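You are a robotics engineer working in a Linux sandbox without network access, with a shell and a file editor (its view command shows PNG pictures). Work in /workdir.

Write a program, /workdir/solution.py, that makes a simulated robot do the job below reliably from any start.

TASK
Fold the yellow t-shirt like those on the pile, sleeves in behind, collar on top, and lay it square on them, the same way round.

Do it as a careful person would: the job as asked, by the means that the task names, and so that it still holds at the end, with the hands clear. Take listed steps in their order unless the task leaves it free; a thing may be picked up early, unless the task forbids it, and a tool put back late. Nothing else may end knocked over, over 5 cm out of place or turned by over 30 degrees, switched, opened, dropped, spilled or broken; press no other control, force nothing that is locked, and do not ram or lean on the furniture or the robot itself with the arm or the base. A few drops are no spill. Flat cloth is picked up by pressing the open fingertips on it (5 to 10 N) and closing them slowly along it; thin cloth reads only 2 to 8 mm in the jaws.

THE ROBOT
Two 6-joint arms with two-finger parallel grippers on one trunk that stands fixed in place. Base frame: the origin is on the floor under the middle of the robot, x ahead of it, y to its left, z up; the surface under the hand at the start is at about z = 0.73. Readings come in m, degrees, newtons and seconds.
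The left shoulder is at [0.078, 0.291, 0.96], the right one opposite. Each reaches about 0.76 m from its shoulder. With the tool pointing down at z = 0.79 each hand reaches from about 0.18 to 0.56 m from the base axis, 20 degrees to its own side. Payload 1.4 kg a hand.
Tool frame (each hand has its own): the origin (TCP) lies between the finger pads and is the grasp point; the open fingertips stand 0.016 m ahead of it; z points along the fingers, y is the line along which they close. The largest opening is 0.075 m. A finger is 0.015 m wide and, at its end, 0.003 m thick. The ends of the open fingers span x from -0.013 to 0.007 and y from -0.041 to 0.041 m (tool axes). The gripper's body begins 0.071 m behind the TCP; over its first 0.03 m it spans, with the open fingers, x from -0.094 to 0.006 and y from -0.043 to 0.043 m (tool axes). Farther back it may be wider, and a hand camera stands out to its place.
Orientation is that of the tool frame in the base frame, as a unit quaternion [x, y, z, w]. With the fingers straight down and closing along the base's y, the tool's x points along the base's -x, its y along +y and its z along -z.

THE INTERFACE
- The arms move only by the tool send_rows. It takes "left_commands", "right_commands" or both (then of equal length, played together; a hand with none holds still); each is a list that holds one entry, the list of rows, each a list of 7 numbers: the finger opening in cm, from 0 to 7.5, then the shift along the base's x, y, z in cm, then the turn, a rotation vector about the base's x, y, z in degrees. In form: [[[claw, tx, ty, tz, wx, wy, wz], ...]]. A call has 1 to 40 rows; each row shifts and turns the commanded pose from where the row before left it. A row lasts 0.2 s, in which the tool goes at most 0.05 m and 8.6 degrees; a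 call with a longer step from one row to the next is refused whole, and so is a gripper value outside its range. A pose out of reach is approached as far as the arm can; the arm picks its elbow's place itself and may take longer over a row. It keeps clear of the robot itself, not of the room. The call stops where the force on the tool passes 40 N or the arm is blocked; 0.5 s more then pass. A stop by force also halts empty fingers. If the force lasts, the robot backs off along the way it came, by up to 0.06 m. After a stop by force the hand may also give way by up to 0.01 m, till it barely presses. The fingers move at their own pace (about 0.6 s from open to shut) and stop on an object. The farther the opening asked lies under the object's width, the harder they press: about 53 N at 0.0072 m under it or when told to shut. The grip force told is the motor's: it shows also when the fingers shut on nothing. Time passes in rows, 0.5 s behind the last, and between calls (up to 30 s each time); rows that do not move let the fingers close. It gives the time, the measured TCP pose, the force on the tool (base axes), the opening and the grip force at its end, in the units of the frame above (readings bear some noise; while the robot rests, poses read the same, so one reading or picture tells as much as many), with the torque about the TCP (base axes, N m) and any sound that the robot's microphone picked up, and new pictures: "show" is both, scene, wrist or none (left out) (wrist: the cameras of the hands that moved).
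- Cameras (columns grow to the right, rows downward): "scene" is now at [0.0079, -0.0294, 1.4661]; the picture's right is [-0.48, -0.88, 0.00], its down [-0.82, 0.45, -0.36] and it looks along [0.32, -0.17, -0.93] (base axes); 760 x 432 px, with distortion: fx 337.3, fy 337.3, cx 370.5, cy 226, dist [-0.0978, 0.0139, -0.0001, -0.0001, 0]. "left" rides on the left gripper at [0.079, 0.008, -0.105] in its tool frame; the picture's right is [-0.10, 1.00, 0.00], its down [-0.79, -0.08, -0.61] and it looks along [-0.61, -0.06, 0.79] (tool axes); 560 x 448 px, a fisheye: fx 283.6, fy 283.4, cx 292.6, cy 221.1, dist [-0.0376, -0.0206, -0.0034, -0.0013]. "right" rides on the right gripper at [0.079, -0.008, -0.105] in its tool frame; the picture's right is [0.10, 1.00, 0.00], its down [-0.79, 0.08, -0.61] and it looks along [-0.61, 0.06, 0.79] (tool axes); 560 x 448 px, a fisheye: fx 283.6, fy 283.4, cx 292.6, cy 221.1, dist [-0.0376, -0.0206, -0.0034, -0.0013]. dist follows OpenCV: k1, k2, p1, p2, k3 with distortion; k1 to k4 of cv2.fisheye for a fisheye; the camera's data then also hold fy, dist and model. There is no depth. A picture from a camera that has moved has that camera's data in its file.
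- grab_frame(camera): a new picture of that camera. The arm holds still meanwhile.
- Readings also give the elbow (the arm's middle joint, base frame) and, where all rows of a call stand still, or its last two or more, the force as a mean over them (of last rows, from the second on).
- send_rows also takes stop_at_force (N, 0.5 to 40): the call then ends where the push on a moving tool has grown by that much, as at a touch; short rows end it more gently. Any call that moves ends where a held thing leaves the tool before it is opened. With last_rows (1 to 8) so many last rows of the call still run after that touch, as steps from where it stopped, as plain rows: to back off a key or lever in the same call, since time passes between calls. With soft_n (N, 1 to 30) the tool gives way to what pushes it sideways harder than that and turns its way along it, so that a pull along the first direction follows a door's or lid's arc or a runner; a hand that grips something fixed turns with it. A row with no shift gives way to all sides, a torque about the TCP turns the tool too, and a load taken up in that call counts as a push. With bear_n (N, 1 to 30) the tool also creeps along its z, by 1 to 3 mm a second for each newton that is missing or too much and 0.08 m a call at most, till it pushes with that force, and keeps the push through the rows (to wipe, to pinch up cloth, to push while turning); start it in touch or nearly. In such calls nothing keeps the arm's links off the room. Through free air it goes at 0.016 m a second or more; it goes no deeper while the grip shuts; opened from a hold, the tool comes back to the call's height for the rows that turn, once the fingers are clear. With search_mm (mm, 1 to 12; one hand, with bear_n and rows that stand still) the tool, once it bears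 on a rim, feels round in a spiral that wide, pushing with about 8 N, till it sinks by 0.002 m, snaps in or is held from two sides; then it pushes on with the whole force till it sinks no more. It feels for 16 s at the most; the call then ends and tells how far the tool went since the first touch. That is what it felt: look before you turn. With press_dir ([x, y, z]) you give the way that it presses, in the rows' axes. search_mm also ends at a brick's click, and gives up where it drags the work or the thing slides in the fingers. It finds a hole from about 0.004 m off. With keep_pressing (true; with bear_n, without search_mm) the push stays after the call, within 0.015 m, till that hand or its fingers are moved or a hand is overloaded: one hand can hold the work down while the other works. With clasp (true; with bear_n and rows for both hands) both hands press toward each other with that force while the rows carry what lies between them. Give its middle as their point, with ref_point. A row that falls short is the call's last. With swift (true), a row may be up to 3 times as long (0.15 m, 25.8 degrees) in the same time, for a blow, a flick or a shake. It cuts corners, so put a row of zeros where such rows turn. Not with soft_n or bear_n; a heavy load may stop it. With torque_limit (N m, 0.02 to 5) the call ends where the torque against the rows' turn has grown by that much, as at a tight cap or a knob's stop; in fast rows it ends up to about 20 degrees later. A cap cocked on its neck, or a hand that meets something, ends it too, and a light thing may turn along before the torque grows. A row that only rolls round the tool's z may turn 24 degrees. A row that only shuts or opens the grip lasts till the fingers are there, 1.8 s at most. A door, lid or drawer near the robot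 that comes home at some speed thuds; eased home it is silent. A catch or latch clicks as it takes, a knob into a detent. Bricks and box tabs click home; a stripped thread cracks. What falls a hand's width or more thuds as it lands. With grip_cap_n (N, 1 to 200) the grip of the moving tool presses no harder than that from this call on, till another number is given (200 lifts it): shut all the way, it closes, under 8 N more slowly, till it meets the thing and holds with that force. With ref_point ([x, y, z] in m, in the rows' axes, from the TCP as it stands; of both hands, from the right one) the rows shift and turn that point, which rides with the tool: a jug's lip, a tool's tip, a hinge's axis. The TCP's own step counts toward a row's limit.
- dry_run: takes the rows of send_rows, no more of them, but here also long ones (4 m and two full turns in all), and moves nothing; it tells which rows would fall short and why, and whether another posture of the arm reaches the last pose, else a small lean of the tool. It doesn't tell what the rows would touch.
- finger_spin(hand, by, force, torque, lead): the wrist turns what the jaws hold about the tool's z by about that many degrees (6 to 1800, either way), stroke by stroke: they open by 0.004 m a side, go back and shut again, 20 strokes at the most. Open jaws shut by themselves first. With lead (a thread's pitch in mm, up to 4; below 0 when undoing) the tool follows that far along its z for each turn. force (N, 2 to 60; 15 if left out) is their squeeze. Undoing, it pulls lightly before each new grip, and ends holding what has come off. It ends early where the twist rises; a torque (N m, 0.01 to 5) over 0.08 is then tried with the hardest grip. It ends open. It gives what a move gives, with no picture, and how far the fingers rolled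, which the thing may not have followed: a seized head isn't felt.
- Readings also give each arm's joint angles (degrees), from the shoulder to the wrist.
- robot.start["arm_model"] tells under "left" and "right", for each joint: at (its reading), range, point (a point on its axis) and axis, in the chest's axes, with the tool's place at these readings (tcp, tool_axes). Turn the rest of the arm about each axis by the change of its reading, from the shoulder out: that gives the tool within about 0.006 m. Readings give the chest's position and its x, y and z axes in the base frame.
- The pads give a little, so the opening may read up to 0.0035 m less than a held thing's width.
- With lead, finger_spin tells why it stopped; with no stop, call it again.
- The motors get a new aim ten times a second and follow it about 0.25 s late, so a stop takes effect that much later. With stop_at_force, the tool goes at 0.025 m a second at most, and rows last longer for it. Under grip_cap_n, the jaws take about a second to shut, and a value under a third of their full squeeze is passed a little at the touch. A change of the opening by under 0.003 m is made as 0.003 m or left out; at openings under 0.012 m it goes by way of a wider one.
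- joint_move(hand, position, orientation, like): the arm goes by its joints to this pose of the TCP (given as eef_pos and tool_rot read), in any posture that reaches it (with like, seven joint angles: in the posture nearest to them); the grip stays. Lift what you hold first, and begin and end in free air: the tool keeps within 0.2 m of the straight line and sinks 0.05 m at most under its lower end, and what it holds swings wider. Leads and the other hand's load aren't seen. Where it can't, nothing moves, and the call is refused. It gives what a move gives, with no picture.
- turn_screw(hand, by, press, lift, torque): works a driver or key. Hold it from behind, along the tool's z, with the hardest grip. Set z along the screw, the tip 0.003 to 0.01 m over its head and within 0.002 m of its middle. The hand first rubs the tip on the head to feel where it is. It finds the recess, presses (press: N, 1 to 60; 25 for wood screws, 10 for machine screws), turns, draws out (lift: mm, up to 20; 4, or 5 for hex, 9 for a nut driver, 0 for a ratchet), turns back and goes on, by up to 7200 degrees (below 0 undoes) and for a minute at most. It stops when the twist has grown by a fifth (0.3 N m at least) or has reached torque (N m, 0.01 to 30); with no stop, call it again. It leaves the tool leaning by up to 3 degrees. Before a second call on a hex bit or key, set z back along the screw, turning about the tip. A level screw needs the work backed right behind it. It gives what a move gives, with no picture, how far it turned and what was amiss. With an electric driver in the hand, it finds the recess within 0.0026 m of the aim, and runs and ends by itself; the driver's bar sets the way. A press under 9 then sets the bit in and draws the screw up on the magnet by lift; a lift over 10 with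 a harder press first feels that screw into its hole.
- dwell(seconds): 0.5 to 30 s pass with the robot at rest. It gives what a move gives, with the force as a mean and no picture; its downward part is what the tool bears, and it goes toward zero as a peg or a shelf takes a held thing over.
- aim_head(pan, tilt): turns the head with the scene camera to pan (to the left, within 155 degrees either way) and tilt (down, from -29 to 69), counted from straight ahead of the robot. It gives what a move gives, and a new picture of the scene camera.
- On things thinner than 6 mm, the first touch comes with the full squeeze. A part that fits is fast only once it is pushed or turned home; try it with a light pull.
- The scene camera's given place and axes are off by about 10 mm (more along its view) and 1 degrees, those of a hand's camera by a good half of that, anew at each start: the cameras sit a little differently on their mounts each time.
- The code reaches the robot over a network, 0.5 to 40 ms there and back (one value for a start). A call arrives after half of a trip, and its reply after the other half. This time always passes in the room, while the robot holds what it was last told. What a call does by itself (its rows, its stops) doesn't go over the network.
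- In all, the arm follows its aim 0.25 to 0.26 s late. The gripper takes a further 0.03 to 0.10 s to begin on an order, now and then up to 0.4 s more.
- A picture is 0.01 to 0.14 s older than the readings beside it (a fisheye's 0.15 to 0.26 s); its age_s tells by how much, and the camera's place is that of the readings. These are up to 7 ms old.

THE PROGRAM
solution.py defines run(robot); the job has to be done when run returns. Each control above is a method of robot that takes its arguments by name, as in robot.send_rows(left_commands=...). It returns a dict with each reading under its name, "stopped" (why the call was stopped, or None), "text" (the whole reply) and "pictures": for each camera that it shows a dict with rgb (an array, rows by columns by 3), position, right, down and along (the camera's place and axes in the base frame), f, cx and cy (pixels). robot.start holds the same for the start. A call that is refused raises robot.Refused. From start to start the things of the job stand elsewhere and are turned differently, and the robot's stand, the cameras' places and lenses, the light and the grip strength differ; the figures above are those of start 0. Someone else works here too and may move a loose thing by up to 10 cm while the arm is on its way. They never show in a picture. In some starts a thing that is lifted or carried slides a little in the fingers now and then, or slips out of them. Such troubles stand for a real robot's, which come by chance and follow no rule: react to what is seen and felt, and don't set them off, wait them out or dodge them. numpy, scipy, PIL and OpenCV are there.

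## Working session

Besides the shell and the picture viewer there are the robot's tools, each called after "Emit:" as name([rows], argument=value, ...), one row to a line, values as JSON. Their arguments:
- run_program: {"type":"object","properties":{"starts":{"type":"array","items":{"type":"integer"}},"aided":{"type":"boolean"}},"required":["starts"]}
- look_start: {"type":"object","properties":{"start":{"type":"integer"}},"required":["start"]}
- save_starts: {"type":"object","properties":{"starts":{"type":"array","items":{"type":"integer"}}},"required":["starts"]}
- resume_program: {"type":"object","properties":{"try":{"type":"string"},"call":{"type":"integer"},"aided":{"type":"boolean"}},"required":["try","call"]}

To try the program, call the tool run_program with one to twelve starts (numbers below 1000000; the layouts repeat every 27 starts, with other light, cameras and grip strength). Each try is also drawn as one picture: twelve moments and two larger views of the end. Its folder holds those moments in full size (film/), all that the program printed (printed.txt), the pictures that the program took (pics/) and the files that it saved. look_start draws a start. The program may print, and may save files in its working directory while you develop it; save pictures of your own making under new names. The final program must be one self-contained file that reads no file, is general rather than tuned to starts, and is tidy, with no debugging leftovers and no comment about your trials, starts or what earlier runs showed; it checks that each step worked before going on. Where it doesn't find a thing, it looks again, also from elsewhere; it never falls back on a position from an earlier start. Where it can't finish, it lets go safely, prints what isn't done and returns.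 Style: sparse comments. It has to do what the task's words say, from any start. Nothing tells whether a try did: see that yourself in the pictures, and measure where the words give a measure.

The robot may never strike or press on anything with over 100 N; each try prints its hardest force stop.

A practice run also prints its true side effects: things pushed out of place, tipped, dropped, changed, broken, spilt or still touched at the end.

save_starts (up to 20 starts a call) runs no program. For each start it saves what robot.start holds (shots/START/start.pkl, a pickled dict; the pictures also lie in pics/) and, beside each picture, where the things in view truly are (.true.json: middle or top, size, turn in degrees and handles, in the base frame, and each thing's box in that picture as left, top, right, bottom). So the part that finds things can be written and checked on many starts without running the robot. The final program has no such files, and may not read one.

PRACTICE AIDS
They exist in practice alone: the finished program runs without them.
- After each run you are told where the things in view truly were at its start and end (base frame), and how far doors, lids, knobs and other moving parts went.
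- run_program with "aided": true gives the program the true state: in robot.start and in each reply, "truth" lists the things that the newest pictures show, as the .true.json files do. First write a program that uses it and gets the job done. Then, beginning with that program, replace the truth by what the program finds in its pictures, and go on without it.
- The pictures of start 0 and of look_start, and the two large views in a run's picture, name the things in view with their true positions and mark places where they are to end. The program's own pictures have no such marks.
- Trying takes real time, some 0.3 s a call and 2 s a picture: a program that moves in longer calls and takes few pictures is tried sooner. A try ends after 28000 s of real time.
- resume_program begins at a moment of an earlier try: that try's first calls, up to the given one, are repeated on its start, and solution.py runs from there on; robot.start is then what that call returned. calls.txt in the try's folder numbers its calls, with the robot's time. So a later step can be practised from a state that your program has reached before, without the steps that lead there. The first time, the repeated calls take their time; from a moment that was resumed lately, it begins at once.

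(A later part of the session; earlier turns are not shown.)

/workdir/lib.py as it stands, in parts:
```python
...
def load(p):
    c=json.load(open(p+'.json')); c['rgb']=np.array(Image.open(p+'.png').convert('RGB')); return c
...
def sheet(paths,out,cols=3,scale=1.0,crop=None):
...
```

Emit:
run_program(starts=[0,3,8,10,14,19,20,26,37,64,13,25], aided=true)

```text
start 0: the program ran to its end; ended at 47 s after 23 calls; force stops 1, the hardest at 40 N; side effects: none; picture: runs/009_start0/film.png
truly, at the start (base frame, m): yellow t-shirt middle [0.416, -0.025, 0.732], its own corners (two of the hem, then the upper outer ends) [[0.218, 0.134, 0.732], [0.204, -0.167, 0.732], [0.507, -0.26, 0.733], [0.527, 0.2, 0.733]], the middle of its top edge [0.596, -0.033, 0.732], 100% lying open; checked towel middle [0.256, -0.441, 0.752], its own corners [[0.225, -0.335, 0.731], [0.184, -0.404, 0.731], [0.321, -0.559, 0.731], [0.336, -0.385, 0.737]], 22% lying open; folded yellow t-shirt middle [0.483, 0.358, 0.76], turned -74.0 degrees; folded yellow t-shirt middle [0.475, 0.364, 0.74], turned -77.0 degrees; teal tray middle [0.522, -0.46, 0.742], turned -90.0 degrees
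truly, at the end (base frame, m): yellow t-shirt middle [0.417, -0.037, 0.733], its own corners (two of the hem, then the upper outer ends) [[0.229, 0.102, 0.733], [0.223, -0.181, 0.733], [0.497, -0.26, 0.731], [0.512, 0.19, 0.732]], the middle of its top edge [0.593, -0.039, 0.732], 97% lying open; checked towel middle [0.256, -0.441, 0.752], its own corners [[0.225, -0.335, 0.731], [0.184, -0.404, 0.731], [0.321, -0.559, 0.731], [0.336, -0.385, 0.737]], 22% lying open; folded yellow t-shirt middle [0.483, 0.358, 0.76], turned -74.0 degrees; folded yellow t-shirt middle [0.475, 0.364, 0.74], turned -77.0 degrees; teal tray middle [0.522, -0.46, 0.742], turned -90.0 degrees

start 3: the program ran to its end; ended at 58 s after 23 calls; force stops 0; side effects: none; picture: runs/009_start3/film.png
truly, at the start (base frame, m): yellow t-shirt middle [0.403, -0.061, 0.732], its own corners (two of the hem, then the upper outer ends) [[0.194, 0.084, 0.732], [0.202, -0.217, 0.732], [0.51, -0.288, 0.733], [0.497, 0.172, 0.733]], the middle of its top edge [0.583, -0.056, 0.732], 100% lying open; folded yellow t-shirt middle [0.376, 0.347, 0.76], turned -85.0 degrees; checked towel middle [0.256, -0.441, 0.752], its own corners [[0.225, -0.335, 0.731], [0.184, -0.404, 0.731], [0.321, -0.559, 0.731], [0.336, -0.385, 0.737]], 22% lying open; folded yellow t-shirt middle [0.37, 0.352, 0.74], turned -88.0 degrees; teal tray middle [0.522, -0.46, 0.742], turned -90.0 degrees
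truly, at the end (base frame, m): yellow t-shirt middle [0.413, -0.054, 0.734], its own corners (two of the hem, then the upper outer ends) [[0.216, 0.077, 0.732], [0.235, -0.206, 0.735], [0.516, -0.27, 0.731], [0.469, 0.167, 0.731]], the middle of its top edge [0.585, -0.043, 0.732], 93% lying open; folded yellow t-shirt middle [0.376, 0.347, 0.76], turned -85.0 degrees; folded yellow t-shirt middle [0.37, 0.352, 0.74], turned -88.0 degrees; checked towel middle [0.256, -0.441, 0.752], its own corners [[0.225, -0.335, 0.731], [0.184, -0.404, 0.731], [0.321, -0.559, 0.731], [0.336, -0.385, 0.737]], 22% lying open; teal tray middle [0.522, -0.46, 0.742], turned -90.0 degrees

start 8: the program ran to its end; ended at 72 s after 23 calls; force stops 0; side effects: none; picture: runs/009_start8/film.png
truly, at the start (base frame, m): yellow t-shirt middle [0.425, 0.026, 0.732], its own corners (two of the hem, then the upper outer ends) [[0.216, 0.171, 0.732], [0.224, -0.13, 0.732], [0.532, -0.201, 0.733], [0.519, 0.259, 0.733]], the middle of its top edge [0.605, 0.031, 0.732], 100% lying open; folded yellow t-shirt middle [0.388, 0.383, 0.76], turned -67.0 degrees; folded yellow t-shirt middle [0.38, 0.389, 0.74], turned -70.0 degrees; checked towel middle [0.256, -0.441, 0.752], its own corners [[0.225, -0.335, 0.731], [0.184, -0.404, 0.731], [0.321, -0.559, 0.731], [0.336, -0.385, 0.737]], 22% lying open; teal tray middle [0.522, -0.46, 0.742], turned -90.0 degrees
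truly, at the end (base frame, m): yellow t-shirt middle [0.414, 0.015, 0.734], its own corners (two of the hem, then the upper outer ends) [[0.216, 0.15, 0.732], [0.242, -0.143, 0.732], [0.506, -0.196, 0.731], [0.478, 0.241, 0.736]], the middle of its top edge [0.589, 0.028, 0.732], 94% lying open; folded yellow t-shirt middle [0.388, 0.383, 0.76], turned -67.0 degrees; checked towel middle [0.256, -0.441, 0.752], its own corners [[0.225, -0.335, 0.731], [0.184, -0.404, 0.731], [0.321, -0.559, 0.731], [0.336, -0.385, 0.737]], 22% lying open; folded yellow t-shirt middle [0.38, 0.389, 0.74], turned -70.0 degrees; teal tray middle [0.522, -0.46, 0.742], turned -90.0 degrees

start 10: the program ran to its end; ended at 42 s after 23 calls; force stops 0; side effects: pressed on window with the arm or base; picture: runs/009_start10/film.png
truly, at the start (base frame, m): yellow t-shirt middle [0.411, -0.02, 0.732], its own corners (two of the hem, then the upper outer ends) [[0.209, 0.135, 0.732], [0.202, -0.166, 0.732], [0.506, -0.253, 0.733], [0.517, 0.208, 0.733]], the middle of its top edge [0.591, -0.024, 0.732], 100% lying open; checked towel middle [0.256, -0.441, 0.752], its own corners [[0.225, -0.335, 0.731], [0.184, -0.404, 0.731], [0.321, -0.559, 0.731], [0.336, -0.385, 0.737]], 22% lying open; folded yellow t-shirt middle [0.394, 0.407, 0.76], turned -96.0 degrees; folded yellow t-shirt middle [0.388, 0.412, 0.74], turned -99.0 degrees; teal tray middle [0.522, -0.46, 0.742], turned -90.0 degrees
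truly, at the end (base frame, m): yellow t-shirt middle [0.405, -0.026, 0.733], its own corners (two of the hem, then the upper outer ends) [[0.204, 0.116, 0.732], [0.219, -0.176, 0.732], [0.487, -0.249, 0.731], [0.498, 0.202, 0.731]], the middle of its top edge [0.581, -0.027, 0.732], 99% lying open; folded yellow t-shirt middle [0.394, 0.407, 0.76], turned -96.0 degrees; checked towel middle [0.256, -0.441, 0.752], its own corners [[0.225, -0.335, 0.731], [0.184, -0.404, 0.731], [0.321, -0.559, 0.731], [0.336, -0.385, 0.737]], 22% lying open; folded yellow t-shirt middle [0.388, 0.412, 0.74], turned -99.0 degrees; teal tray middle [0.522, -0.46, 0.742], turned -90.0 degrees

start 14: the program ran to its end; ended at 69 s after 23 calls; force stops 0; side effects: none; picture: runs/009_start14/film.png
truly, at the start (base frame, m): yellow t-shirt middle [0.385, -0.056, 0.732], its own corners (two of the hem, then the upper outer ends) [[0.176, 0.089, 0.732], [0.184, -0.212, 0.732], [0.492, -0.284, 0.733], [0.48, 0.177, 0.733]], the middle of its top edge [0.565, -0.051, 0.732], 100% lying open; checked towel middle [0.306, -0.441, 0.752], its own corners [[0.275, -0.335, 0.731], [0.234, -0.404, 0.731], [0.371, -0.559, 0.731], [0.386, -0.385, 0.737]], 22% lying open; folded yellow t-shirt middle [0.381, 0.391, 0.76], turned -115.0 degrees; folded yellow t-shirt middle [0.373, 0.398, 0.74], turned -118.0 degrees; teal tray middle [0.572, -0.46, 0.742], turned -90.0 degrees
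truly, at the end (base frame, m): yellow t-shirt middle [0.455, -0.056, 0.738], its own corners (two of the hem, then the upper outer ends) [[0.379, 0.097, 0.742], [0.256, -0.131, 0.732], [0.502, -0.275, 0.733], [0.478, 0.146, 0.733]], the middle of its top edge [0.597, -0.054, 0.732], 72% lying open; folded yellow t-shirt middle [0.381, 0.391, 0.76], turned -115.0 degrees; folded yellow t-shirt middle [0.373, 0.398, 0.74], turned -118.0 degrees; checked towel middle [0.306, -0.441, 0.752], its own corners [[0.275, -0.335, 0.731], [0.234, -0.404, 0.731], [0.371, -0.559, 0.731], [0.386, -0.385, 0.737]], 22% lying open; teal tray middle [0.572, -0.46, 0.742], turned -90.0 degrees

start 19: the program ran to its end; ended at 58 s after 23 calls; force stops 3, the hardest at 44 N; side effects: none; picture: runs/009_start19/film.png
truly, at the start (base frame, m): yellow t-shirt middle [0.409, 0.01, 0.732], its own corners (two of the hem, then the upper outer ends) [[0.198, 0.152, 0.732], [0.21, -0.149, 0.732], [0.519, -0.216, 0.733], [0.501, 0.244, 0.733]], the middle of its top edge [0.589, 0.017, 0.732], 100% lying open; checked towel middle [0.256, -0.441, 0.752], its own corners [[0.225, -0.335, 0.731], [0.184, -0.404, 0.731], [0.321, -0.559, 0.731], [0.336, -0.385, 0.737]], 22% lying open; folded yellow t-shirt middle [0.468, 0.353, 0.76], turned -84.0 degrees; folded yellow t-shirt middle [0.462, 0.359, 0.74], turned -86.0 degrees
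truly, at the end (base frame, m): yellow t-shirt middle [0.405, 0.007, 0.734], its own corners (two of the hem, then the upper outer ends) [[0.217, 0.139, 0.732], [0.222, -0.135, 0.732], [0.492, -0.209, 0.731], [0.467, 0.224, 0.732]], the middle of its top edge [0.583, 0.014, 0.732], 93% lying open; checked towel middle [0.256, -0.441, 0.752], its own corners [[0.225, -0.335, 0.731], [0.184, -0.404, 0.731], [0.321, -0.559, 0.731], [0.336, -0.385, 0.737]], 22% lying open; folded yellow t-shirt middle [0.468, 0.353, 0.76], turned -84.0 degrees; folded yellow t-shirt middle [0.462, 0.359, 0.74], turned -86.0 degrees; teal tray middle [0.522, -0.46, 0.742], turned -90.0 degrees

start 20: the program ran to its end; ended at 59 s after 23 calls; force stops 1, the hardest at 40 N; side effects: none; picture: runs/009_start20/film.png
truly, at the start (base frame, m): yellow t-shirt middle [0.406, -0.05, 0.732], its own corners (two of the hem, then the upper outer ends) [[0.213, 0.116, 0.732], [0.19, -0.184, 0.732], [0.489, -0.287, 0.733], [0.524, 0.172, 0.733]], the middle of its top edge [0.585, -0.063, 0.732], 100% lying open; folded yellow t-shirt middle [0.316, 0.335, 0.76], turned -79.0 degrees; folded yellow t-shirt middle [0.309, 0.341, 0.74], turned -81.0 degrees; checked towel middle [0.256, -0.491, 0.752], its own corners [[0.225, -0.385, 0.731], [0.184, -0.454, 0.731], [0.321, -0.609, 0.731], [0.336, -0.435, 0.737]], 22% lying open
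truly, at the end (base frame, m): yellow t-shirt middle [0.41, -0.055, 0.733], its own corners (two of the hem, then the upper outer ends) [[0.231, 0.108, 0.732], [0.199, -0.175, 0.737], [0.477, -0.283, 0.733], [0.528, 0.157, 0.731]], the middle of its top edge [0.585, -0.08, 0.732], 99% lying open; folded yellow t-shirt middle [0.316, 0.335, 0.76], turned -79.0 degrees; folded yellow t-shirt middle [0.309, 0.341, 0.74], turned -81.0 degrees; checked towel middle [0.256, -0.491, 0.752], its own corners [[0.225, -0.385, 0.731], [0.184, -0.454, 0.731], [0.321, -0.609, 0.731], [0.336, -0.435, 0.737]], 22% lying open; teal tray middle [0.522, -0.51, 0.742], turned -90.0 degrees

start 26: the program ran to its end; ended at 55 s after 23 calls; force stops 0; side effects: none; picture: runs/009_start26/film.png
truly, at the start (base frame, m): yellow t-shirt middle [0.406, -0.012, 0.732], its own corners (two of the hem, then the upper outer ends) [[0.201, 0.139, 0.732], [0.201, -0.162, 0.732], [0.506, -0.243, 0.733], [0.507, 0.218, 0.733]], the middle of its top edge [0.586, -0.013, 0.732], 100% lying open; folded yellow t-shirt middle [0.273, 0.429, 0.76], turned -83.0 degrees; folded yellow t-shirt middle [0.266, 0.435, 0.74], turned -86.0 degrees; checked towel middle [0.256, -0.441, 0.752], its own corners [[0.225, -0.335, 0.731], [0.184, -0.404, 0.731], [0.321, -0.559, 0.731], [0.336, -0.385, 0.737]], 22% lying open
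truly, at the end (base frame, m): yellow t-shirt middle [0.4, -0.004, 0.734], its own corners (two of the hem, then the upper outer ends) [[0.216, 0.136, 0.735], [0.211, -0.154, 0.734], [0.484, -0.218, 0.731], [0.472, 0.213, 0.731]], the middle of its top edge [0.576, 0.004, 0.732], 95% lying open; folded yellow t-shirt middle [0.273, 0.429, 0.76], turned -83.0 degrees; checked towel middle [0.256, -0.441, 0.752], its own corners [[0.225, -0.335, 0.731], [0.184, -0.404, 0.731], [0.321, -0.559, 0.731], [0.336, -0.385, 0.737]], 22% lying open; folded yellow t-shirt middle [0.266, 0.435, 0.74], turned -86.0 degrees; teal tray middle [0.522, -0.46, 0.742], turned -90.0 degrees

start 37: the program ran to its end; ended at 64 s after 23 calls; force stops 1, the hardest at 40 N; side effects: pressed on window with the arm or base; picture: runs/009_start37/film.png
truly, at the start (base frame, m): yellow t-shirt middle [0.411, -0.02, 0.732], its own corners (two of the hem, then the upper outer ends) [[0.209, 0.135, 0.732], [0.202, -0.166, 0.732], [0.506, -0.253, 0.733], [0.517, 0.208, 0.733]], the middle of its top edge [0.591, -0.024, 0.732], 100% lying open; folded yellow t-shirt middle [0.394, 0.407, 0.76], turned -96.0 degrees; folded yellow t-shirt middle [0.388, 0.412, 0.74], turned -99.0 degrees; checked towel middle [0.256, -0.441, 0.752], its own corners [[0.225, -0.335, 0.731], [0.184, -0.404, 0.731], [0.321, -0.559, 0.731], [0.336, -0.385, 0.737]], 22% lying open
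truly, at the end (base frame, m): yellow t-shirt middle [0.412, -0.029, 0.734], its own corners (two of the hem, then the upper outer ends) [[0.233, 0.131, 0.732], [0.22, -0.158, 0.743], [0.48, -0.249, 0.731], [0.494, 0.186, 0.731]], the middle of its top edge [0.587, -0.037, 0.732], 94% lying open; folded yellow t-shirt middle [0.394, 0.407, 0.76], turned -96.0 degrees; checked towel middle [0.256, -0.441, 0.752], its own corners [[0.225, -0.335, 0.731], [0.184, -0.404, 0.731], [0.321, -0.559, 0.731], [0.336, -0.385, 0.737]], 22% lying open; folded yellow t-shirt middle [0.388, 0.412, 0.74], turned -99.0 degrees; teal tray middle [0.522, -0.46, 0.742], turned -90.0 degrees

start 64: the program ran to its end; ended at 68 s after 23 calls; force stops 0; side effects: none; picture: runs/009_start64/film.png
truly, at the start (base frame, m): yellow t-shirt middle [0.411, -0.02, 0.732], its own corners (two of the hem, then the upper outer ends) [[0.209, 0.135, 0.732], [0.202, -0.166, 0.732], [0.506, -0.253, 0.733], [0.517, 0.208, 0.733]], the middle of its top edge [0.591, -0.024, 0.732], 100% lying open; checked towel middle [0.256, -0.441, 0.752], its own corners [[0.225, -0.335, 0.731], [0.184, -0.404, 0.731], [0.321, -0.559, 0.731], [0.336, -0.385, 0.737]], 22% lying open; folded yellow t-shirt middle [0.394, 0.407, 0.76], turned -96.0 degrees; folded yellow t-shirt middle [0.388, 0.412, 0.74], turned -99.0 degrees; teal tray middle [0.522, -0.46, 0.742], turned -90.0 degrees
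truly, at the end (base frame, m): yellow t-shirt middle [0.407, -0.027, 0.733], its own corners (two of the hem, then the upper outer ends) [[0.21, 0.106, 0.732], [0.229, -0.185, 0.733], [0.5, -0.246, 0.732], [0.482, 0.204, 0.731]], the middle of its top edge [0.58, -0.019, 0.732], 97% lying open; checked towel middle [0.256, -0.441, 0.752], its own corners [[0.225, -0.335, 0.731], [0.184, -0.404, 0.731], [0.321, -0.559, 0.731], [0.336, -0.385, 0.737]], 22% lying open; folded yellow t-shirt middle [0.394, 0.407, 0.76], turned -96.0 degrees; folded yellow t-shirt middle [0.388, 0.412, 0.74], turned -99.0 degrees; teal tray middle [0.522, -0.46, 0.742], turned -90.0 degrees

start 13: the program ran to its end; ended at 77 s after 23 calls; force stops 0; side effects: none; picture: runs/009_start13/film.png
truly, at the start (base frame, m): yellow t-shirt middle [0.381, -0.046, 0.732], its own corners (two of the hem, then the upper outer ends) [[0.178, 0.107, 0.732], [0.174, -0.194, 0.733], [0.479, -0.278, 0.733], [0.485, 0.183, 0.733]], the middle of its top edge [0.561, -0.048, 0.732], 100% lying open; checked towel middle [0.306, -0.441, 0.752], its own corners [[0.275, -0.335, 0.731], [0.234, -0.404, 0.731], [0.371, -0.559, 0.731], [0.386, -0.385, 0.737]], 22% lying open; folded yellow t-shirt middle [0.394, 0.434, 0.76], turned -121.0 degrees; folded yellow t-shirt middle [0.385, 0.444, 0.74], turned -124.0 degrees; teal tray middle [0.572, -0.46, 0.742], turned -90.0 degrees
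truly, at the end (base frame, m): yellow t-shirt middle [0.377, -0.049, 0.734], its own corners (two of the hem, then the upper outer ends) [[0.176, 0.075, 0.732], [0.201, -0.202, 0.74], [0.478, -0.259, 0.738], [0.443, 0.176, 0.731]], the middle of its top edge [0.551, -0.038, 0.732], 94% lying open; checked towel middle [0.306, -0.441, 0.752], its own corners [[0.275, -0.335, 0.731], [0.234, -0.404, 0.731], [0.371, -0.559, 0.731], [0.386, -0.385, 0.737]], 22% lying open; folded yellow t-shirt middle [0.394, 0.434, 0.76], turned -121.0 degrees; folded yellow t-shirt middle [0.385, 0.444, 0.74], turned -124.0 degrees; teal tray middle [0.572, -0.46, 0.742], turned -90.0 degrees

start 25: the program ran to its end; ended at 51 s after 23 calls; force stops 0; side effects: none; picture: runs/009_start25/film.png
truly, at the start (base frame, m): yellow t-shirt middle [0.394, 0.031, 0.732], its own corners (two of the hem, then the upper outer ends) [[0.166, 0.144, 0.732], [0.217, -0.152, 0.732], [0.532, -0.179, 0.733], [0.454, 0.275, 0.733]], the middle of its top edge [0.571, 0.061, 0.732], 100% lying open; folded yellow t-shirt middle [0.331, 0.464, 0.76], turned -102.0 degrees; checked towel middle [0.256, -0.391, 0.752], its own corners [[0.225, -0.285, 0.731], [0.184, -0.354, 0.731], [0.321, -0.509, 0.731], [0.336, -0.335, 0.737]], 22% lying open; folded yellow t-shirt middle [0.323, 0.47, 0.74], turned -104.0 degrees
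truly, at the end (base frame, m): yellow t-shirt middle [0.377, 0.026, 0.734], its own corners (two of the hem, then the upper outer ends) [[0.154, 0.112, 0.732], [0.238, -0.15, 0.732], [0.506, -0.169, 0.731], [0.399, 0.257, 0.732]], the middle of its top edge [0.549, 0.069, 0.732], 93% lying open; checked towel middle [0.256, -0.391, 0.752], its own corners [[0.225, -0.285, 0.731], [0.184, -0.354, 0.731], [0.321, -0.509, 0.731], [0.336, -0.335, 0.737]], 22% lying open; folded yellow t-shirt middle [0.331, 0.464, 0.76], turned -102.0 degrees; folded yellow t-shirt middle [0.323, 0.47, 0.74], turned -104.0 degrees; teal tray middle [0.522, -0.41, 0.742], turned -90.0 degrees
```

```bash
cd /workdir && python3 - <<'E'
import json,glob,numpy as np
D=[dict(d,s=f.split('/')[1][9:]) for f in glob.glob('runs/009*/out.json') for d in json.load(open(f))]
def tab(key,fn=lambda x:x):
    print(key,end=': ')
    for k in sorted({fn(d[key]) for d in D}):
        S=[d for d in D if fn(d[key])==k]; print(k,'%d/%d'%(sum(d['gap']<0.001 for d in S),len(S)),'open%d'%sum(d['gap']>0.006 for d in S),'dt%.1f'%np.mean([d['dt'] for d in S]),end=' | ')
    print()
for k in ('style','press','op','h','i'): tab(k)
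tab('tilt',lambda t:int(round(t/10))*10); tab('yaw',lambda t:int(abs(t)>6))
tab('Fz',lambda t:int(t//3)*3)
for d in D:
    if d['gap']<0.001 or d['gap']>0.006: print(d['s'],d['i'],d['h'],d['style'],d['op'],d['press'],'yaw %d tilt %d gap %.1f ff %.0f Fz %.1f free %.1f'%(d['yaw'],d['tilt'],d['gap']*1000,d['ff'],d['Fz'],d['free']),np.round(d['p'],3),'dt %.1f'%d['dt'])
for st in ('ramp','steps','shot'): print(st,sorted(int(d['ff']) for d in D if d['style']==st and 0.001<d['gap']<0.006)[::3])
E
grep -h -B1 "!" runs/009*/log.txt | cut -c1-210 | head -40
```

```text
style: ramp 7/108 open18 dt2.5 | shot 3/36 open10 dt4.0 | steps 4/24 open9 dt5.2 | 
press: 0.003 6/34 open6 dt3.0 | 0.009 4/50 open11 dt3.3 | 0.016 1/39 open8 dt3.5 | 0.026 3/45 open12 dt3.1 | 
op: 3.0 6/50 open12 dt3.0 | 4.0 3/48 open6 dt2.9 | 5.5 5/70 open19 dt3.6 | 
h: left 11/84 open19 dt3.2 | right 3/84 open18 dt3.2 | 
i: 0 1/24 open2 dt3.9 | 1 2/24 open14 dt1.8 | 2 1/24 open0 dt3.8 | 3 6/24 open6 dt2.8 | 4 1/24 open0 dt3.1 | 5 1/24 open7 dt3.5 | 6 2/24 open8 dt3.4 | 
tilt: -20 0/7 open1 dt5.2 | -10 3/54 open13 dt3.2 | 0 6/43 open11 dt2.8 | 10 4/28 open6 dt3.6 | 20 0/9 open3 dt2.8 | 30 1/24 open2 dt3.1 | 40 0/3 open1 dt2.4 | 
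yaw: 0 2/71 open18 dt3.1 | 1 12/97 open19 dt3.3 | 
Fz: -3 1/12 open11 dt1.2 | 0 5/31 open22 dt2.1 | 3 3/23 open2 dt4.3 | 6 4/45 open2 dt3.3 | 9 1/16 open0 dt4.1 | 12 0/16 open0 dt3.5 | 15 0/15 open0 dt3.2 | 18 0/3 open0 dt3.1 | 21 0/4 open0 dt4.6 | 24 0/3 open0 dt4.5 | 
26 3 right ramp 3.0 0.009 yaw -43 tilt 3 gap 0.0 ff 40 Fz 6.2 free 2.0 [ 0.527 -0.121  0.762] dt 1.9
26 5 left ramp 4.0 0.026 yaw 2 tilt -11 gap 40.3 ff 0 Fz 8.2 free 2.2 [0.28  0.056 0.736] dt 1.0
26 5 right ramp 4.0 0.003 yaw 0 tilt 8 gap 40.3 ff 0 Fz 1.6 free 2.3 [ 0.28  -0.08   0.743] dt 1.0
13 2 left steps 3.0 0.016 yaw 20 tilt -14 gap 0.0 ff 41 Fz 9.8 free 1.1 [0.295 0.028 0.735] dt 7.3
3 1 left ramp 4.0 0.026 yaw 0 tilt -4 gap 36.0 ff 0 Fz 1.2 free 0.3 [0.437 0.033 0.768] dt 1.2
3 1 right ramp 4.0 0.009 yaw 0 tilt -4 gap 35.3 ff 0 Fz 0.0 free 0.5 [ 0.443 -0.157  0.773] dt 1.2
37 1 left ramp 5.5 0.003 yaw 1 tilt -5 gap 54.7 ff 0 Fz -1.6 free -0.9 [0.423 0.078 0.755] dt 1.1
37 1 right ramp 5.5 0.026 yaw 18 tilt -9 gap 54.7 ff 0 Fz -0.9 free -0.1 [ 0.388 -0.126  0.79 ] dt 1.1
37 5 left ramp 3.0 0.009 yaw 20 tilt 4 gap 0.3 ff 2 Fz 8.9 free 1.9 [0.275 0.052 0.729] dt 2.4
37 6 left ramp 5.5 0.009 yaw 23 tilt -6 gap 0.3 ff 0 Fz 5.2 free 0.9 [0.421 0.047 0.732] dt 3.2
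8 0 left shot 5.5 0.016 yaw -1 tilt 6 gap 54.9 ff 0 Fz 2.0 free 1.6 [0.277 0.121 0.737] dt 0.9
8 0 right shot 5.5 0.009 yaw 0 tilt -4 gap 55.0 ff 0 Fz 2.7 free 1.4 [ 0.266 -0.079  0.734] dt 0.9
8 1 left steps 5.5 0.003 yaw 20 tilt 8 gap 0.0 ff 44 Fz 1.5 free 0.7 [0.465 0.125 0.741] dt 2.8
8 1 right steps 5.5 0.026 yaw 18 tilt 1 gap 0.0 ff 43 Fz 5.2 free 0.0 [ 0.509 -0.052  0.76 ] dt 2.8
8 3 left ramp 3.0 0.003 yaw 52 tilt 11 gap 0.0 ff 43 Fz 2.6 free 0.8 [0.537 0.143 0.76 ] dt 2.5
8 6 left steps 5.5 0.003 yaw 20 tilt -4 gap 0.0 ff 39 Fz 1.4 free 0.5 [0.436 0.095 0.74 ] dt 8.2
64 1 left ramp 5.5 0.016 yaw 20 tilt -4 gap 54.6 ff 0 Fz 1.1 free -0.1 [0.443 0.078 0.766] dt 1.0
64 1 right ramp 5.5 0.026 yaw -20 tilt -4 gap 55.0 ff 0 Fz -0.6 free -0.1 [ 0.414 -0.122  0.774] dt 1.0
64 3 left ramp 3.0 0.026 yaw 26 tilt 5 gap 0.0 ff 41 Fz 6.2 free 2.0 [0.537 0.084 0.75 ] dt 2.0
0 1 left ramp 5.5 0.016 yaw -20 tilt 11 gap 54.4 ff 0 Fz -0.7 free -1.5 [0.448 0.075 0.754] dt 1.0
0 1 right ramp 5.5 0.016 yaw 0 tilt -6 gap 55.2 ff 0 Fz 0.4 free 0.7 [ 0.405 -0.133  0.787] dt 1.0
0 3 left steps 3.0 0.016 yaw -58 tilt 6 gap 30.1 ff 0 Fz 0.2 free -0.4 [0.53  0.082 0.751] dt 1.2
0 3 right steps 3.0 0.026 yaw 0 tilt 30 gap 29.8 ff 0 Fz 0.2 free 1.3 [ 0.527 -0.14   0.74 ] dt 1.2
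0 5 left shot 5.5 0.003 yaw 0 tilt 9 gap 54.8 ff 0 Fz 3.8 free 1.1 [0.28  0.051 0.745] dt 0.9
0 5 right shot 5.5 0.009 yaw -1 tilt -10 gap 54.9 ff 0 Fz 4.6 free 0.9 [ 0.267 -0.093  0.737] dt 0.9
0 6 left steps 3.0 0.026 yaw -19 tilt 21 gap 30.1 ff 0 Fz -1.8 free 0.0 [0.419 0.045 0.741] dt 1.2
0 6 right steps 3.0 0.009 yaw -3 tilt -13 gap 29.8 ff 0 Fz 1.0 free -0.5 [ 0.38  -0.105  0.803] dt 1.2
19 1 left steps 3.0 0.026 yaw -1 tilt -8 gap 30.3 ff 0 Fz -1.9 free 0.7 [0.426 0.11  0.74 ] dt 1.2
19 1 right steps 3.0 0.016 yaw 0 tilt -4 gap 30.3 ff 0 Fz 0.6 free 0.0 [ 0.417 -0.092  0.782] dt 1.2
19 3 left shot 5.5 0.009 yaw -25 tilt 1 gap 55.3 ff 0 Fz -0.2 free 0.7 [0.514 0.122 0.75 ] dt 1.3
19 3 right shot 5.5 0.016 yaw 34 tilt 3 gap 55.8 ff 0 Fz 0.6 free 2.7 [ 0.52  -0.095  0.77 ] dt 1.3
19 5 left steps 5.5 0.009 yaw -1 tilt 0 gap 6.1 ff 12 Fz 8.7 free 1.4 [0.269 0.067 0.731] dt 8.9
20 3 left shot 5.5 0.026 yaw 47 tilt 5 gap 0.0 ff 42 Fz 5.6 free 2.1 [0.536 0.048 0.752] dt 6.5
20 4 left ramp 3.0 0.003 yaw 0 tilt 30 gap 0.3 ff 0 Fz 1.9 free 0.2 [0.393 0.061 0.726] dt 2.4
20 6 left ramp 5.5 0.026 yaw -19 tilt 19 gap 50.0 ff 0 Fz -0.8 free 0.8 [0.417 0.019 0.731] dt 1.2
20 6 right ramp 5.5 0.009 yaw -3 tilt -18 gap 50.3 ff 0 Fz 1.1 free -0.5 [ 0.374 -0.124  0.788] dt 1.2
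10 0 left ramp 4.0 0.003 yaw 20 tilt -4 gap 0.3 ff 1 Fz 6.0 free 1.3 [0.266 0.083 0.73 ] dt 3.0
10 1 left ramp 3.0 0.026 yaw 20 tilt -6 gap 31.8 ff 0 Fz -0.3 free 0.7 [0.433 0.083 0.779] dt 1.5
10 1 right ramp 3.0 0.026 yaw 19 tilt -9 gap 30.1 ff 0 Fz 1.3 free -1.2 [ 0.389 -0.133  0.797] dt 1.5
10 3 left shot 5.5 0.026 yaw -32 tilt 3 gap 54.9 ff 0 Fz 1.0 free -0.6 [0.502 0.088 0.762] dt 1.1
10 3 right shot 5.5 0.026 yaw -31 tilt 2 gap 54.6 ff 0 Fz 2.2 free 0.1 [ 0.428 -0.141  0.794] dt 1.1
10 5 left shot 4.0 0.009 yaw 20 tilt 9 gap 39.5 ff 0 Fz 0.9 free 1.9 [0.283 0.053 0.74 ] dt 1.0
10 5 right shot 4.0 0.003 yaw 0 tilt -8 gap 39.9 ff 0 Fz 1.9 free 1.6 [ 0.288 -0.085  0.736] dt 1.0
10 6 left ramp 5.5 0.009 yaw 0 tilt -9 gap 45.8 ff 0 Fz -1.0 free -0.1 [0.41  0.048 0.737] dt 1.3
10 6 right ramp 5.5 0.009 yaw -20 tilt -14 gap 46.2 ff 0 Fz 0.2 free -0.4 [ 0.387 -0.093  0.78 ] dt 1.3
25 1 left ramp 3.0 0.003 yaw 20 tilt 30 gap 30.0 ff 0 Fz -1.1 free 0.8 [0.415 0.134 0.744] dt 0.9
25 1 right ramp 3.0 0.016 yaw -24 tilt -7 gap 30.0 ff 0 Fz 0.3 free 3.9 [ 0.401 -0.073  0.8  ] dt 0.9
25 3 left shot 4.0 0.003 yaw 0 tilt -5 gap 0.0 ff 43 Fz 2.1 free 1.3 [0.428 0.162 0.791] dt 1.3
25 3 right shot 4.0 0.009 yaw -16 tilt 4 gap 0.0 ff 41 Fz -0.8 free -0.9 [ 0.513 -0.06   0.762] dt 1.3
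25 6 left steps 3.0 0.009 yaw 19 tilt 23 gap 29.8 ff 0 Fz 0.7 free -1.0 [0.338 0.092 0.754] dt 0.9
25 6 right steps 3.0 0.003 yaw 21 tilt 39 gap 29.8 ff 0 Fz 0.8 free -1.2 [ 0.372 -0.043  0.751] dt 0.9
ramp [2, 5, 6, 6, 7, 8, 9, 9, 9, 10, 10, 11, 11, 11, 12, 13, 14, 14, 14, 15, 15, 16, 18, 19, 21, 52, 54, 54]
steps [5, 7, 11, 54]
shot [6, 9, 15, 16, 18, 40, 53, 54]
over       r134 t10.6 | l 0.444 0.074 0.765 (-17 7 -1) e[-29   2  15] Fz -2 g 54.4/0 | r 0.416 -0.129 0.782 (-1 -8 -1) e[-42  -1  32] Fz 1 g 55.2/0
    ! the right forearm leant on something, up to 22 N
    ! stopped in row 7 (right hand): the arm was blocked (forearm on something outside); the commanded pose is now the measured one
shut       r137 t11.6 | l 0.448 0.075 0.754 (-17 7 -1) e[-24   3  43] Fz -1 g 54.4/0 | r 0.405 -0.133 0.787 (-1 -12 -2) e[-53  -6  76] Fz 0 g 55.2/0
    ! the right forearm leant on something, up to 32 N
    ! stopped in row 3 (right hand): the arm was blocked (forearm on something outside); the commanded pose is now the measured one
open       r138 t12.7 | l 0.453 0.075 0.747 (-17 7 -1) e[-20   2 -23] Fz -2 g 54.8/0 | r 0.392 -0.138 0.796 (0 -17 -4) e[-66 -11  26] Fz 0 g 54.6/0
    ! the right forearm leant on something, up to 33 N
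    ! stopped in row 3 (right hand): the arm was blocked (forearm on something outside); the commanded pose is now the measured one
over       r140 t14.2 | l 0.343 0.049 0.763 (-1 17 0) e[ 2 -4 13] Fz 1 g 30.3/0 | r 0.329 -0.093 0.751 (10 -9 0) e[11  3  1] Fz 1 g 29.5/0
    ! the right forearm leant on something, up to 4 N
--
shut       r183 t21.8 | l 0.530 0.082 0.751 (-60 8 1) e[ 8 -9 43] Fz 0 g 30.1/0 | r 0.527 -0.140 0.740 (-1 35 2) e[27 14 40] Fz 0 g 29.8/0
    ! the left forearm leant on something, up to 27 N
    ! stopped in row 3 (left hand): the arm was blocked; the commanded pose is now the measured one
open       r197 t23.4 | l 0.513 0.093 0.754 (-60 7 0) e[ -7   2 -16] Fz -1 g 29.5/0 | r 0.496 -0.153 0.761 (-1 33 1) e[-10  -4  -9] Fz -2 g 29.5/0
    ! the left forearm leant on something, up to 13 N
--
shut       r326 t33.8 | l 0.280 0.051 0.745 (-1 8 -1) e[-1 -1 21] Fz 4 g 54.8/0 | r 0.267 -0.093 0.737 (-3 -12 0) e[-8 -6 17] Fz 5 g 54.9/0
    ! left hand out of reach, approached as far as the arm can: row 2 (row 2: the arm would meet the robot's body; short by 0.008 m and 0.0 degrees)
--
over       r411 t42.3 | l 0.410 0.047 0.781 (-18 18 0) e[-27   3  31] Fz 0 g 30.1/0 | r 0.399 -0.094 0.781 (-5 -14 0) e[-33   2  31] Fz -0 g 29.8/0
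    ! the right forearm leant on something, up to 34 N
    ! stopped in row 5 (right hand): the force on the tool passed its limit at 40 N (the readings are from after the stop); the commanded pose is now the measured one
shut       r418 t43.5 | l 0.419 0.045 0.741 (-19 17 0) e[-18   1  37] Fz -2 g 30.1/0 | r 0.380 -0.105 0.803 (-4 -21 -4) e[-52  -9  82] Fz 1 g 29.8/0
    ! the right forearm leant on something, up to 73 N
    ! hardest press of base, trunk or arm so far: 72 N
    ! stopped in row 3 (right hand): the arm was blocked (forearm on something outside); the commanded pose is now the measured one
open       r426 t44.8 | l 0.422 0.044 0.734 (-18 17 0) e[-15   0 -36] Fz -2 g 30.1/0 | r 0.381 -0.102 0.804 (-3 -21 -4) e[-51  -6  34] Fz 0 g 29.7/0
    ! right hand out of reach, approached as far as the arm can: row 3 (row 3: joint 4 at its end (1 is at the shoulder); short by 0.028 m and 0.0 degrees)
    ! the right forearm leant on something, up to 104 N
    ! hardest press of base, trunk or arm so far: 103 N
    ! stopped in row 3 (right hand): the arm was blocked (forearm on something outside); the commanded pose is now the measured one
park       r438 t47.3 | l 0.299 0.300 0.958 (0 0 0) e[-1  0 -2] Fz -2 g 30.1/0 | r 0.304 -0.296 0.957 (0 0 0) e[ 4  4 -3] Fz 2 g 29.7/0
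    ! the right forearm leant on something, up to 6 N
    ! hardest press of base, trunk or arm so far: 103 N
--
over       r104 t9.9 | l 0.441 0.079 0.781 (18 -7 1) e[-23   0  31] Fz 1 g 31.8/0 | r 0.391 -0.129 0.798 (19 -17 0) e[-54  -8  48] Fz -1 g 30.1/0
    ! the right forearm leant on something, up to 143 N
    ! hardest press of base, trunk or arm so far: 142 N
```

```bash
cd /workdir && ls runs/009_start10/pics | grep png | tr '\n' ' '; python3 - <<'E'
import json,glob,numpy as np
from lib import *
D=[dict(d,s=f.split('/')[1][9:]) for f in glob.glob('runs/009*/out.json') for d in json.load(open(f))]
print()
print(sorted((round(d['gap']*1000,1),int(d['ff'])) for d in D if d['gap']<0.007))
sheet(['runs/009_start10/pics/002_left.png','runs/009_start10/pics/002_right.png','runs/009_start10/film/'+sorted(__import__('os').listdir('runs/009_start10/film'))[4]],'v/a.png',3)
E
ls runs/009_start10/film; head -12 runs/009_start10/log.txt | cut -c1-200
```

```text
000_left.png 000_right.png 000_scene.png 001_scene.png 003_left.png 003_right.png 007_left.png 007_right.png 029_scene.png 
[(0.0, 39), (0.0, 39), (0.0, 41), (0.0, 41), (0.0, 41), (0.0, 41), (0.0, 43), (0.0, 43), (0.0, 43), (0.0, 43), (0.3, 0), (0.3, 0), (0.3, 0), (0.3, 1), (1.2, 52), (1.3, 2), (1.4, 4), (1.8, 53), (1.8, 53), (1.9, 54), (2.1, 55), (2.2, 10), (2.2, 16), (2.2, 54), (2.3, 6), (2.3, 9), (2.3, 15), (2.4, 7), (2.4, 10), (2.4, 11), (2.4, 11), (2.4, 38), (2.5, 8), (2.5, 8), (2.6, 9), (2.6, 9), (2.8, 6), (2.9, 6), (2.9, 11), (2.9, 53), (2.9, 54), (2.9, 54), (3.0, 14), (3.0, 21), (3.0, 54), (3.1, 5), (3.1, 6), (3.1, 54), (3.1, 54), (3.2, 9), (3.2, 15), (3.2, 18), (3.2, 21), (3.2, 40), (3.2, 41), (3.4, 14), (3.5, 14), (3.6, 8), (3.6, 10), (3.6, 10), (3.6, 11), (3.6, 11), (3.6, 14), (3.6, 15), (3.6, 15), (3.6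, 19), (3.6, 52), (3.6, 54), (3.7, 6), (3.7, 7), (3.7, 14), (3.7, 14), (3.7, 17), (3.7, 20), (3.7, 20), (3.8, 11), (3.8, 11), (3.8, 11), (3.8, 53), (3.9, 11), (4.0, 6), (4.0, 7), (4.0, 8), (4.0, 9), (4.0, 11), (4.0, 13), (4.0, 14), (4.0, 14), (4.0, 15), (4.0, 15), (4.0, 18), (4.0, 19), (4.0, 20), (4.0, 52), (4.0, 53), (4.0, 54), (4.1, 9), (4.1, 14), (4.1, 15), (4.1, 18), (4.2, 7), (4.2, 9), (4.2, 10), (4.2, 12), (4.2, 17), (4.3, 6), (4.3, 9), (4.3, 9), (4.3, 14), (4.3, 15), (4.3, 15), (4.3, 16), (4.3, 16), (4.3, 16), (4.3, 17), (4.4, 5), (4.5, 12), (4.6, 9), (4.7, 6), (4.7, 15), (4.8, 5), (4.8, 6), (4.8, 7), (4.9, 11), (5.0, 10), (5.1, 14), (5.3, 7), (5.3, 13), (5.5, 8), (5.5, 11), (5.7, 10), (6.1, 11)]
00_0s.png
01_1s.png
02_6s.png
03_6s.png
04_11s.png
05_18s.png
06_24s.png
07_29s.png
08_35s.png
09_35s.png
10_42s.png
11_42s.png
over       r5 t3.2 | l 0.270 0.083 0.755 (18 -3 0) e[5 0 5] Fz 1 g 39.5/0 | r 0.265 -0.117 0.754 (0 -2 0) e[6 0 4] Fz 1 g 39.5/0
shut       r86 t6.2 | l 0.266 0.083 0.730 (18 -3 0) e[4 0 9] Fz 6 g 0.3/1 | r 0.261 -0.110 0.732 (0 -2 1) e[ 5  7 16] Fz 13 g 4.2/17
open       r102 t7.8 | l 0.260 0.085 0.765 (19 -5 0) e[-5  2 -5] Fz -2 g 40.3/0 | r 0.254 -0.121 0.766 (0 -4 0) e[-5 -4 -4] Fz -2 g 39.5/0
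over       r104 t9.9 | l 0.441 0.079 0.781 (18 -7 1) e[-23   0  31] Fz 1 g 31.8/0 | r 0.391 -0.129 0.798 (19 -17 0) e[-54  -8  48] Fz -1 g 30.1/0
    ! the right forearm leant on something, up to 143 N
    ! hardest press of base, trunk or arm so far: 142 N
    ! stopped in row 6 (left hand): the arm was blocked; the commanded pose is now the measured one
shut       r108 t11.4 | l 0.433 0.083 0.779 (18 -8 2) e[-31   4  78] Fz -0 g 31.8/0 | r 0.389 -0.133 0.797 (21 -17 0) e[-56 -13  96] Fz 1 g 30.1/0
    ! the right forearm leant on something, up to 192 N
    ! hardest press of base, trunk or arm so far: 191 N
    ! stopped in row 2 (right hand): the arm was blocked (forearm on something outside); the commanded pose is now the measured one
open       r110 t13.0 | l 0.424 0.086 0.776 (18 -10 4) e[-41   8   6] Fz -0 g 20.6/0 | r 0.390 -0.134 0.795 (21 -18 0) e[-56 -13  25] Fz 2 g 19.9/0Traceback (most recent call last):
  File "<stdin>", line 6, in <module>
  File "/workdir/lib.py", line 36, in sheet
    im=Image.open(p).convert('RGB')
       ~~~~~~~~~~^^^
    fp = builtins.open(filename, "rb")
FileNotFoundError: [Errno 2] No such file or directory: 'runs/009_start10/pics/002_left.png'
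```

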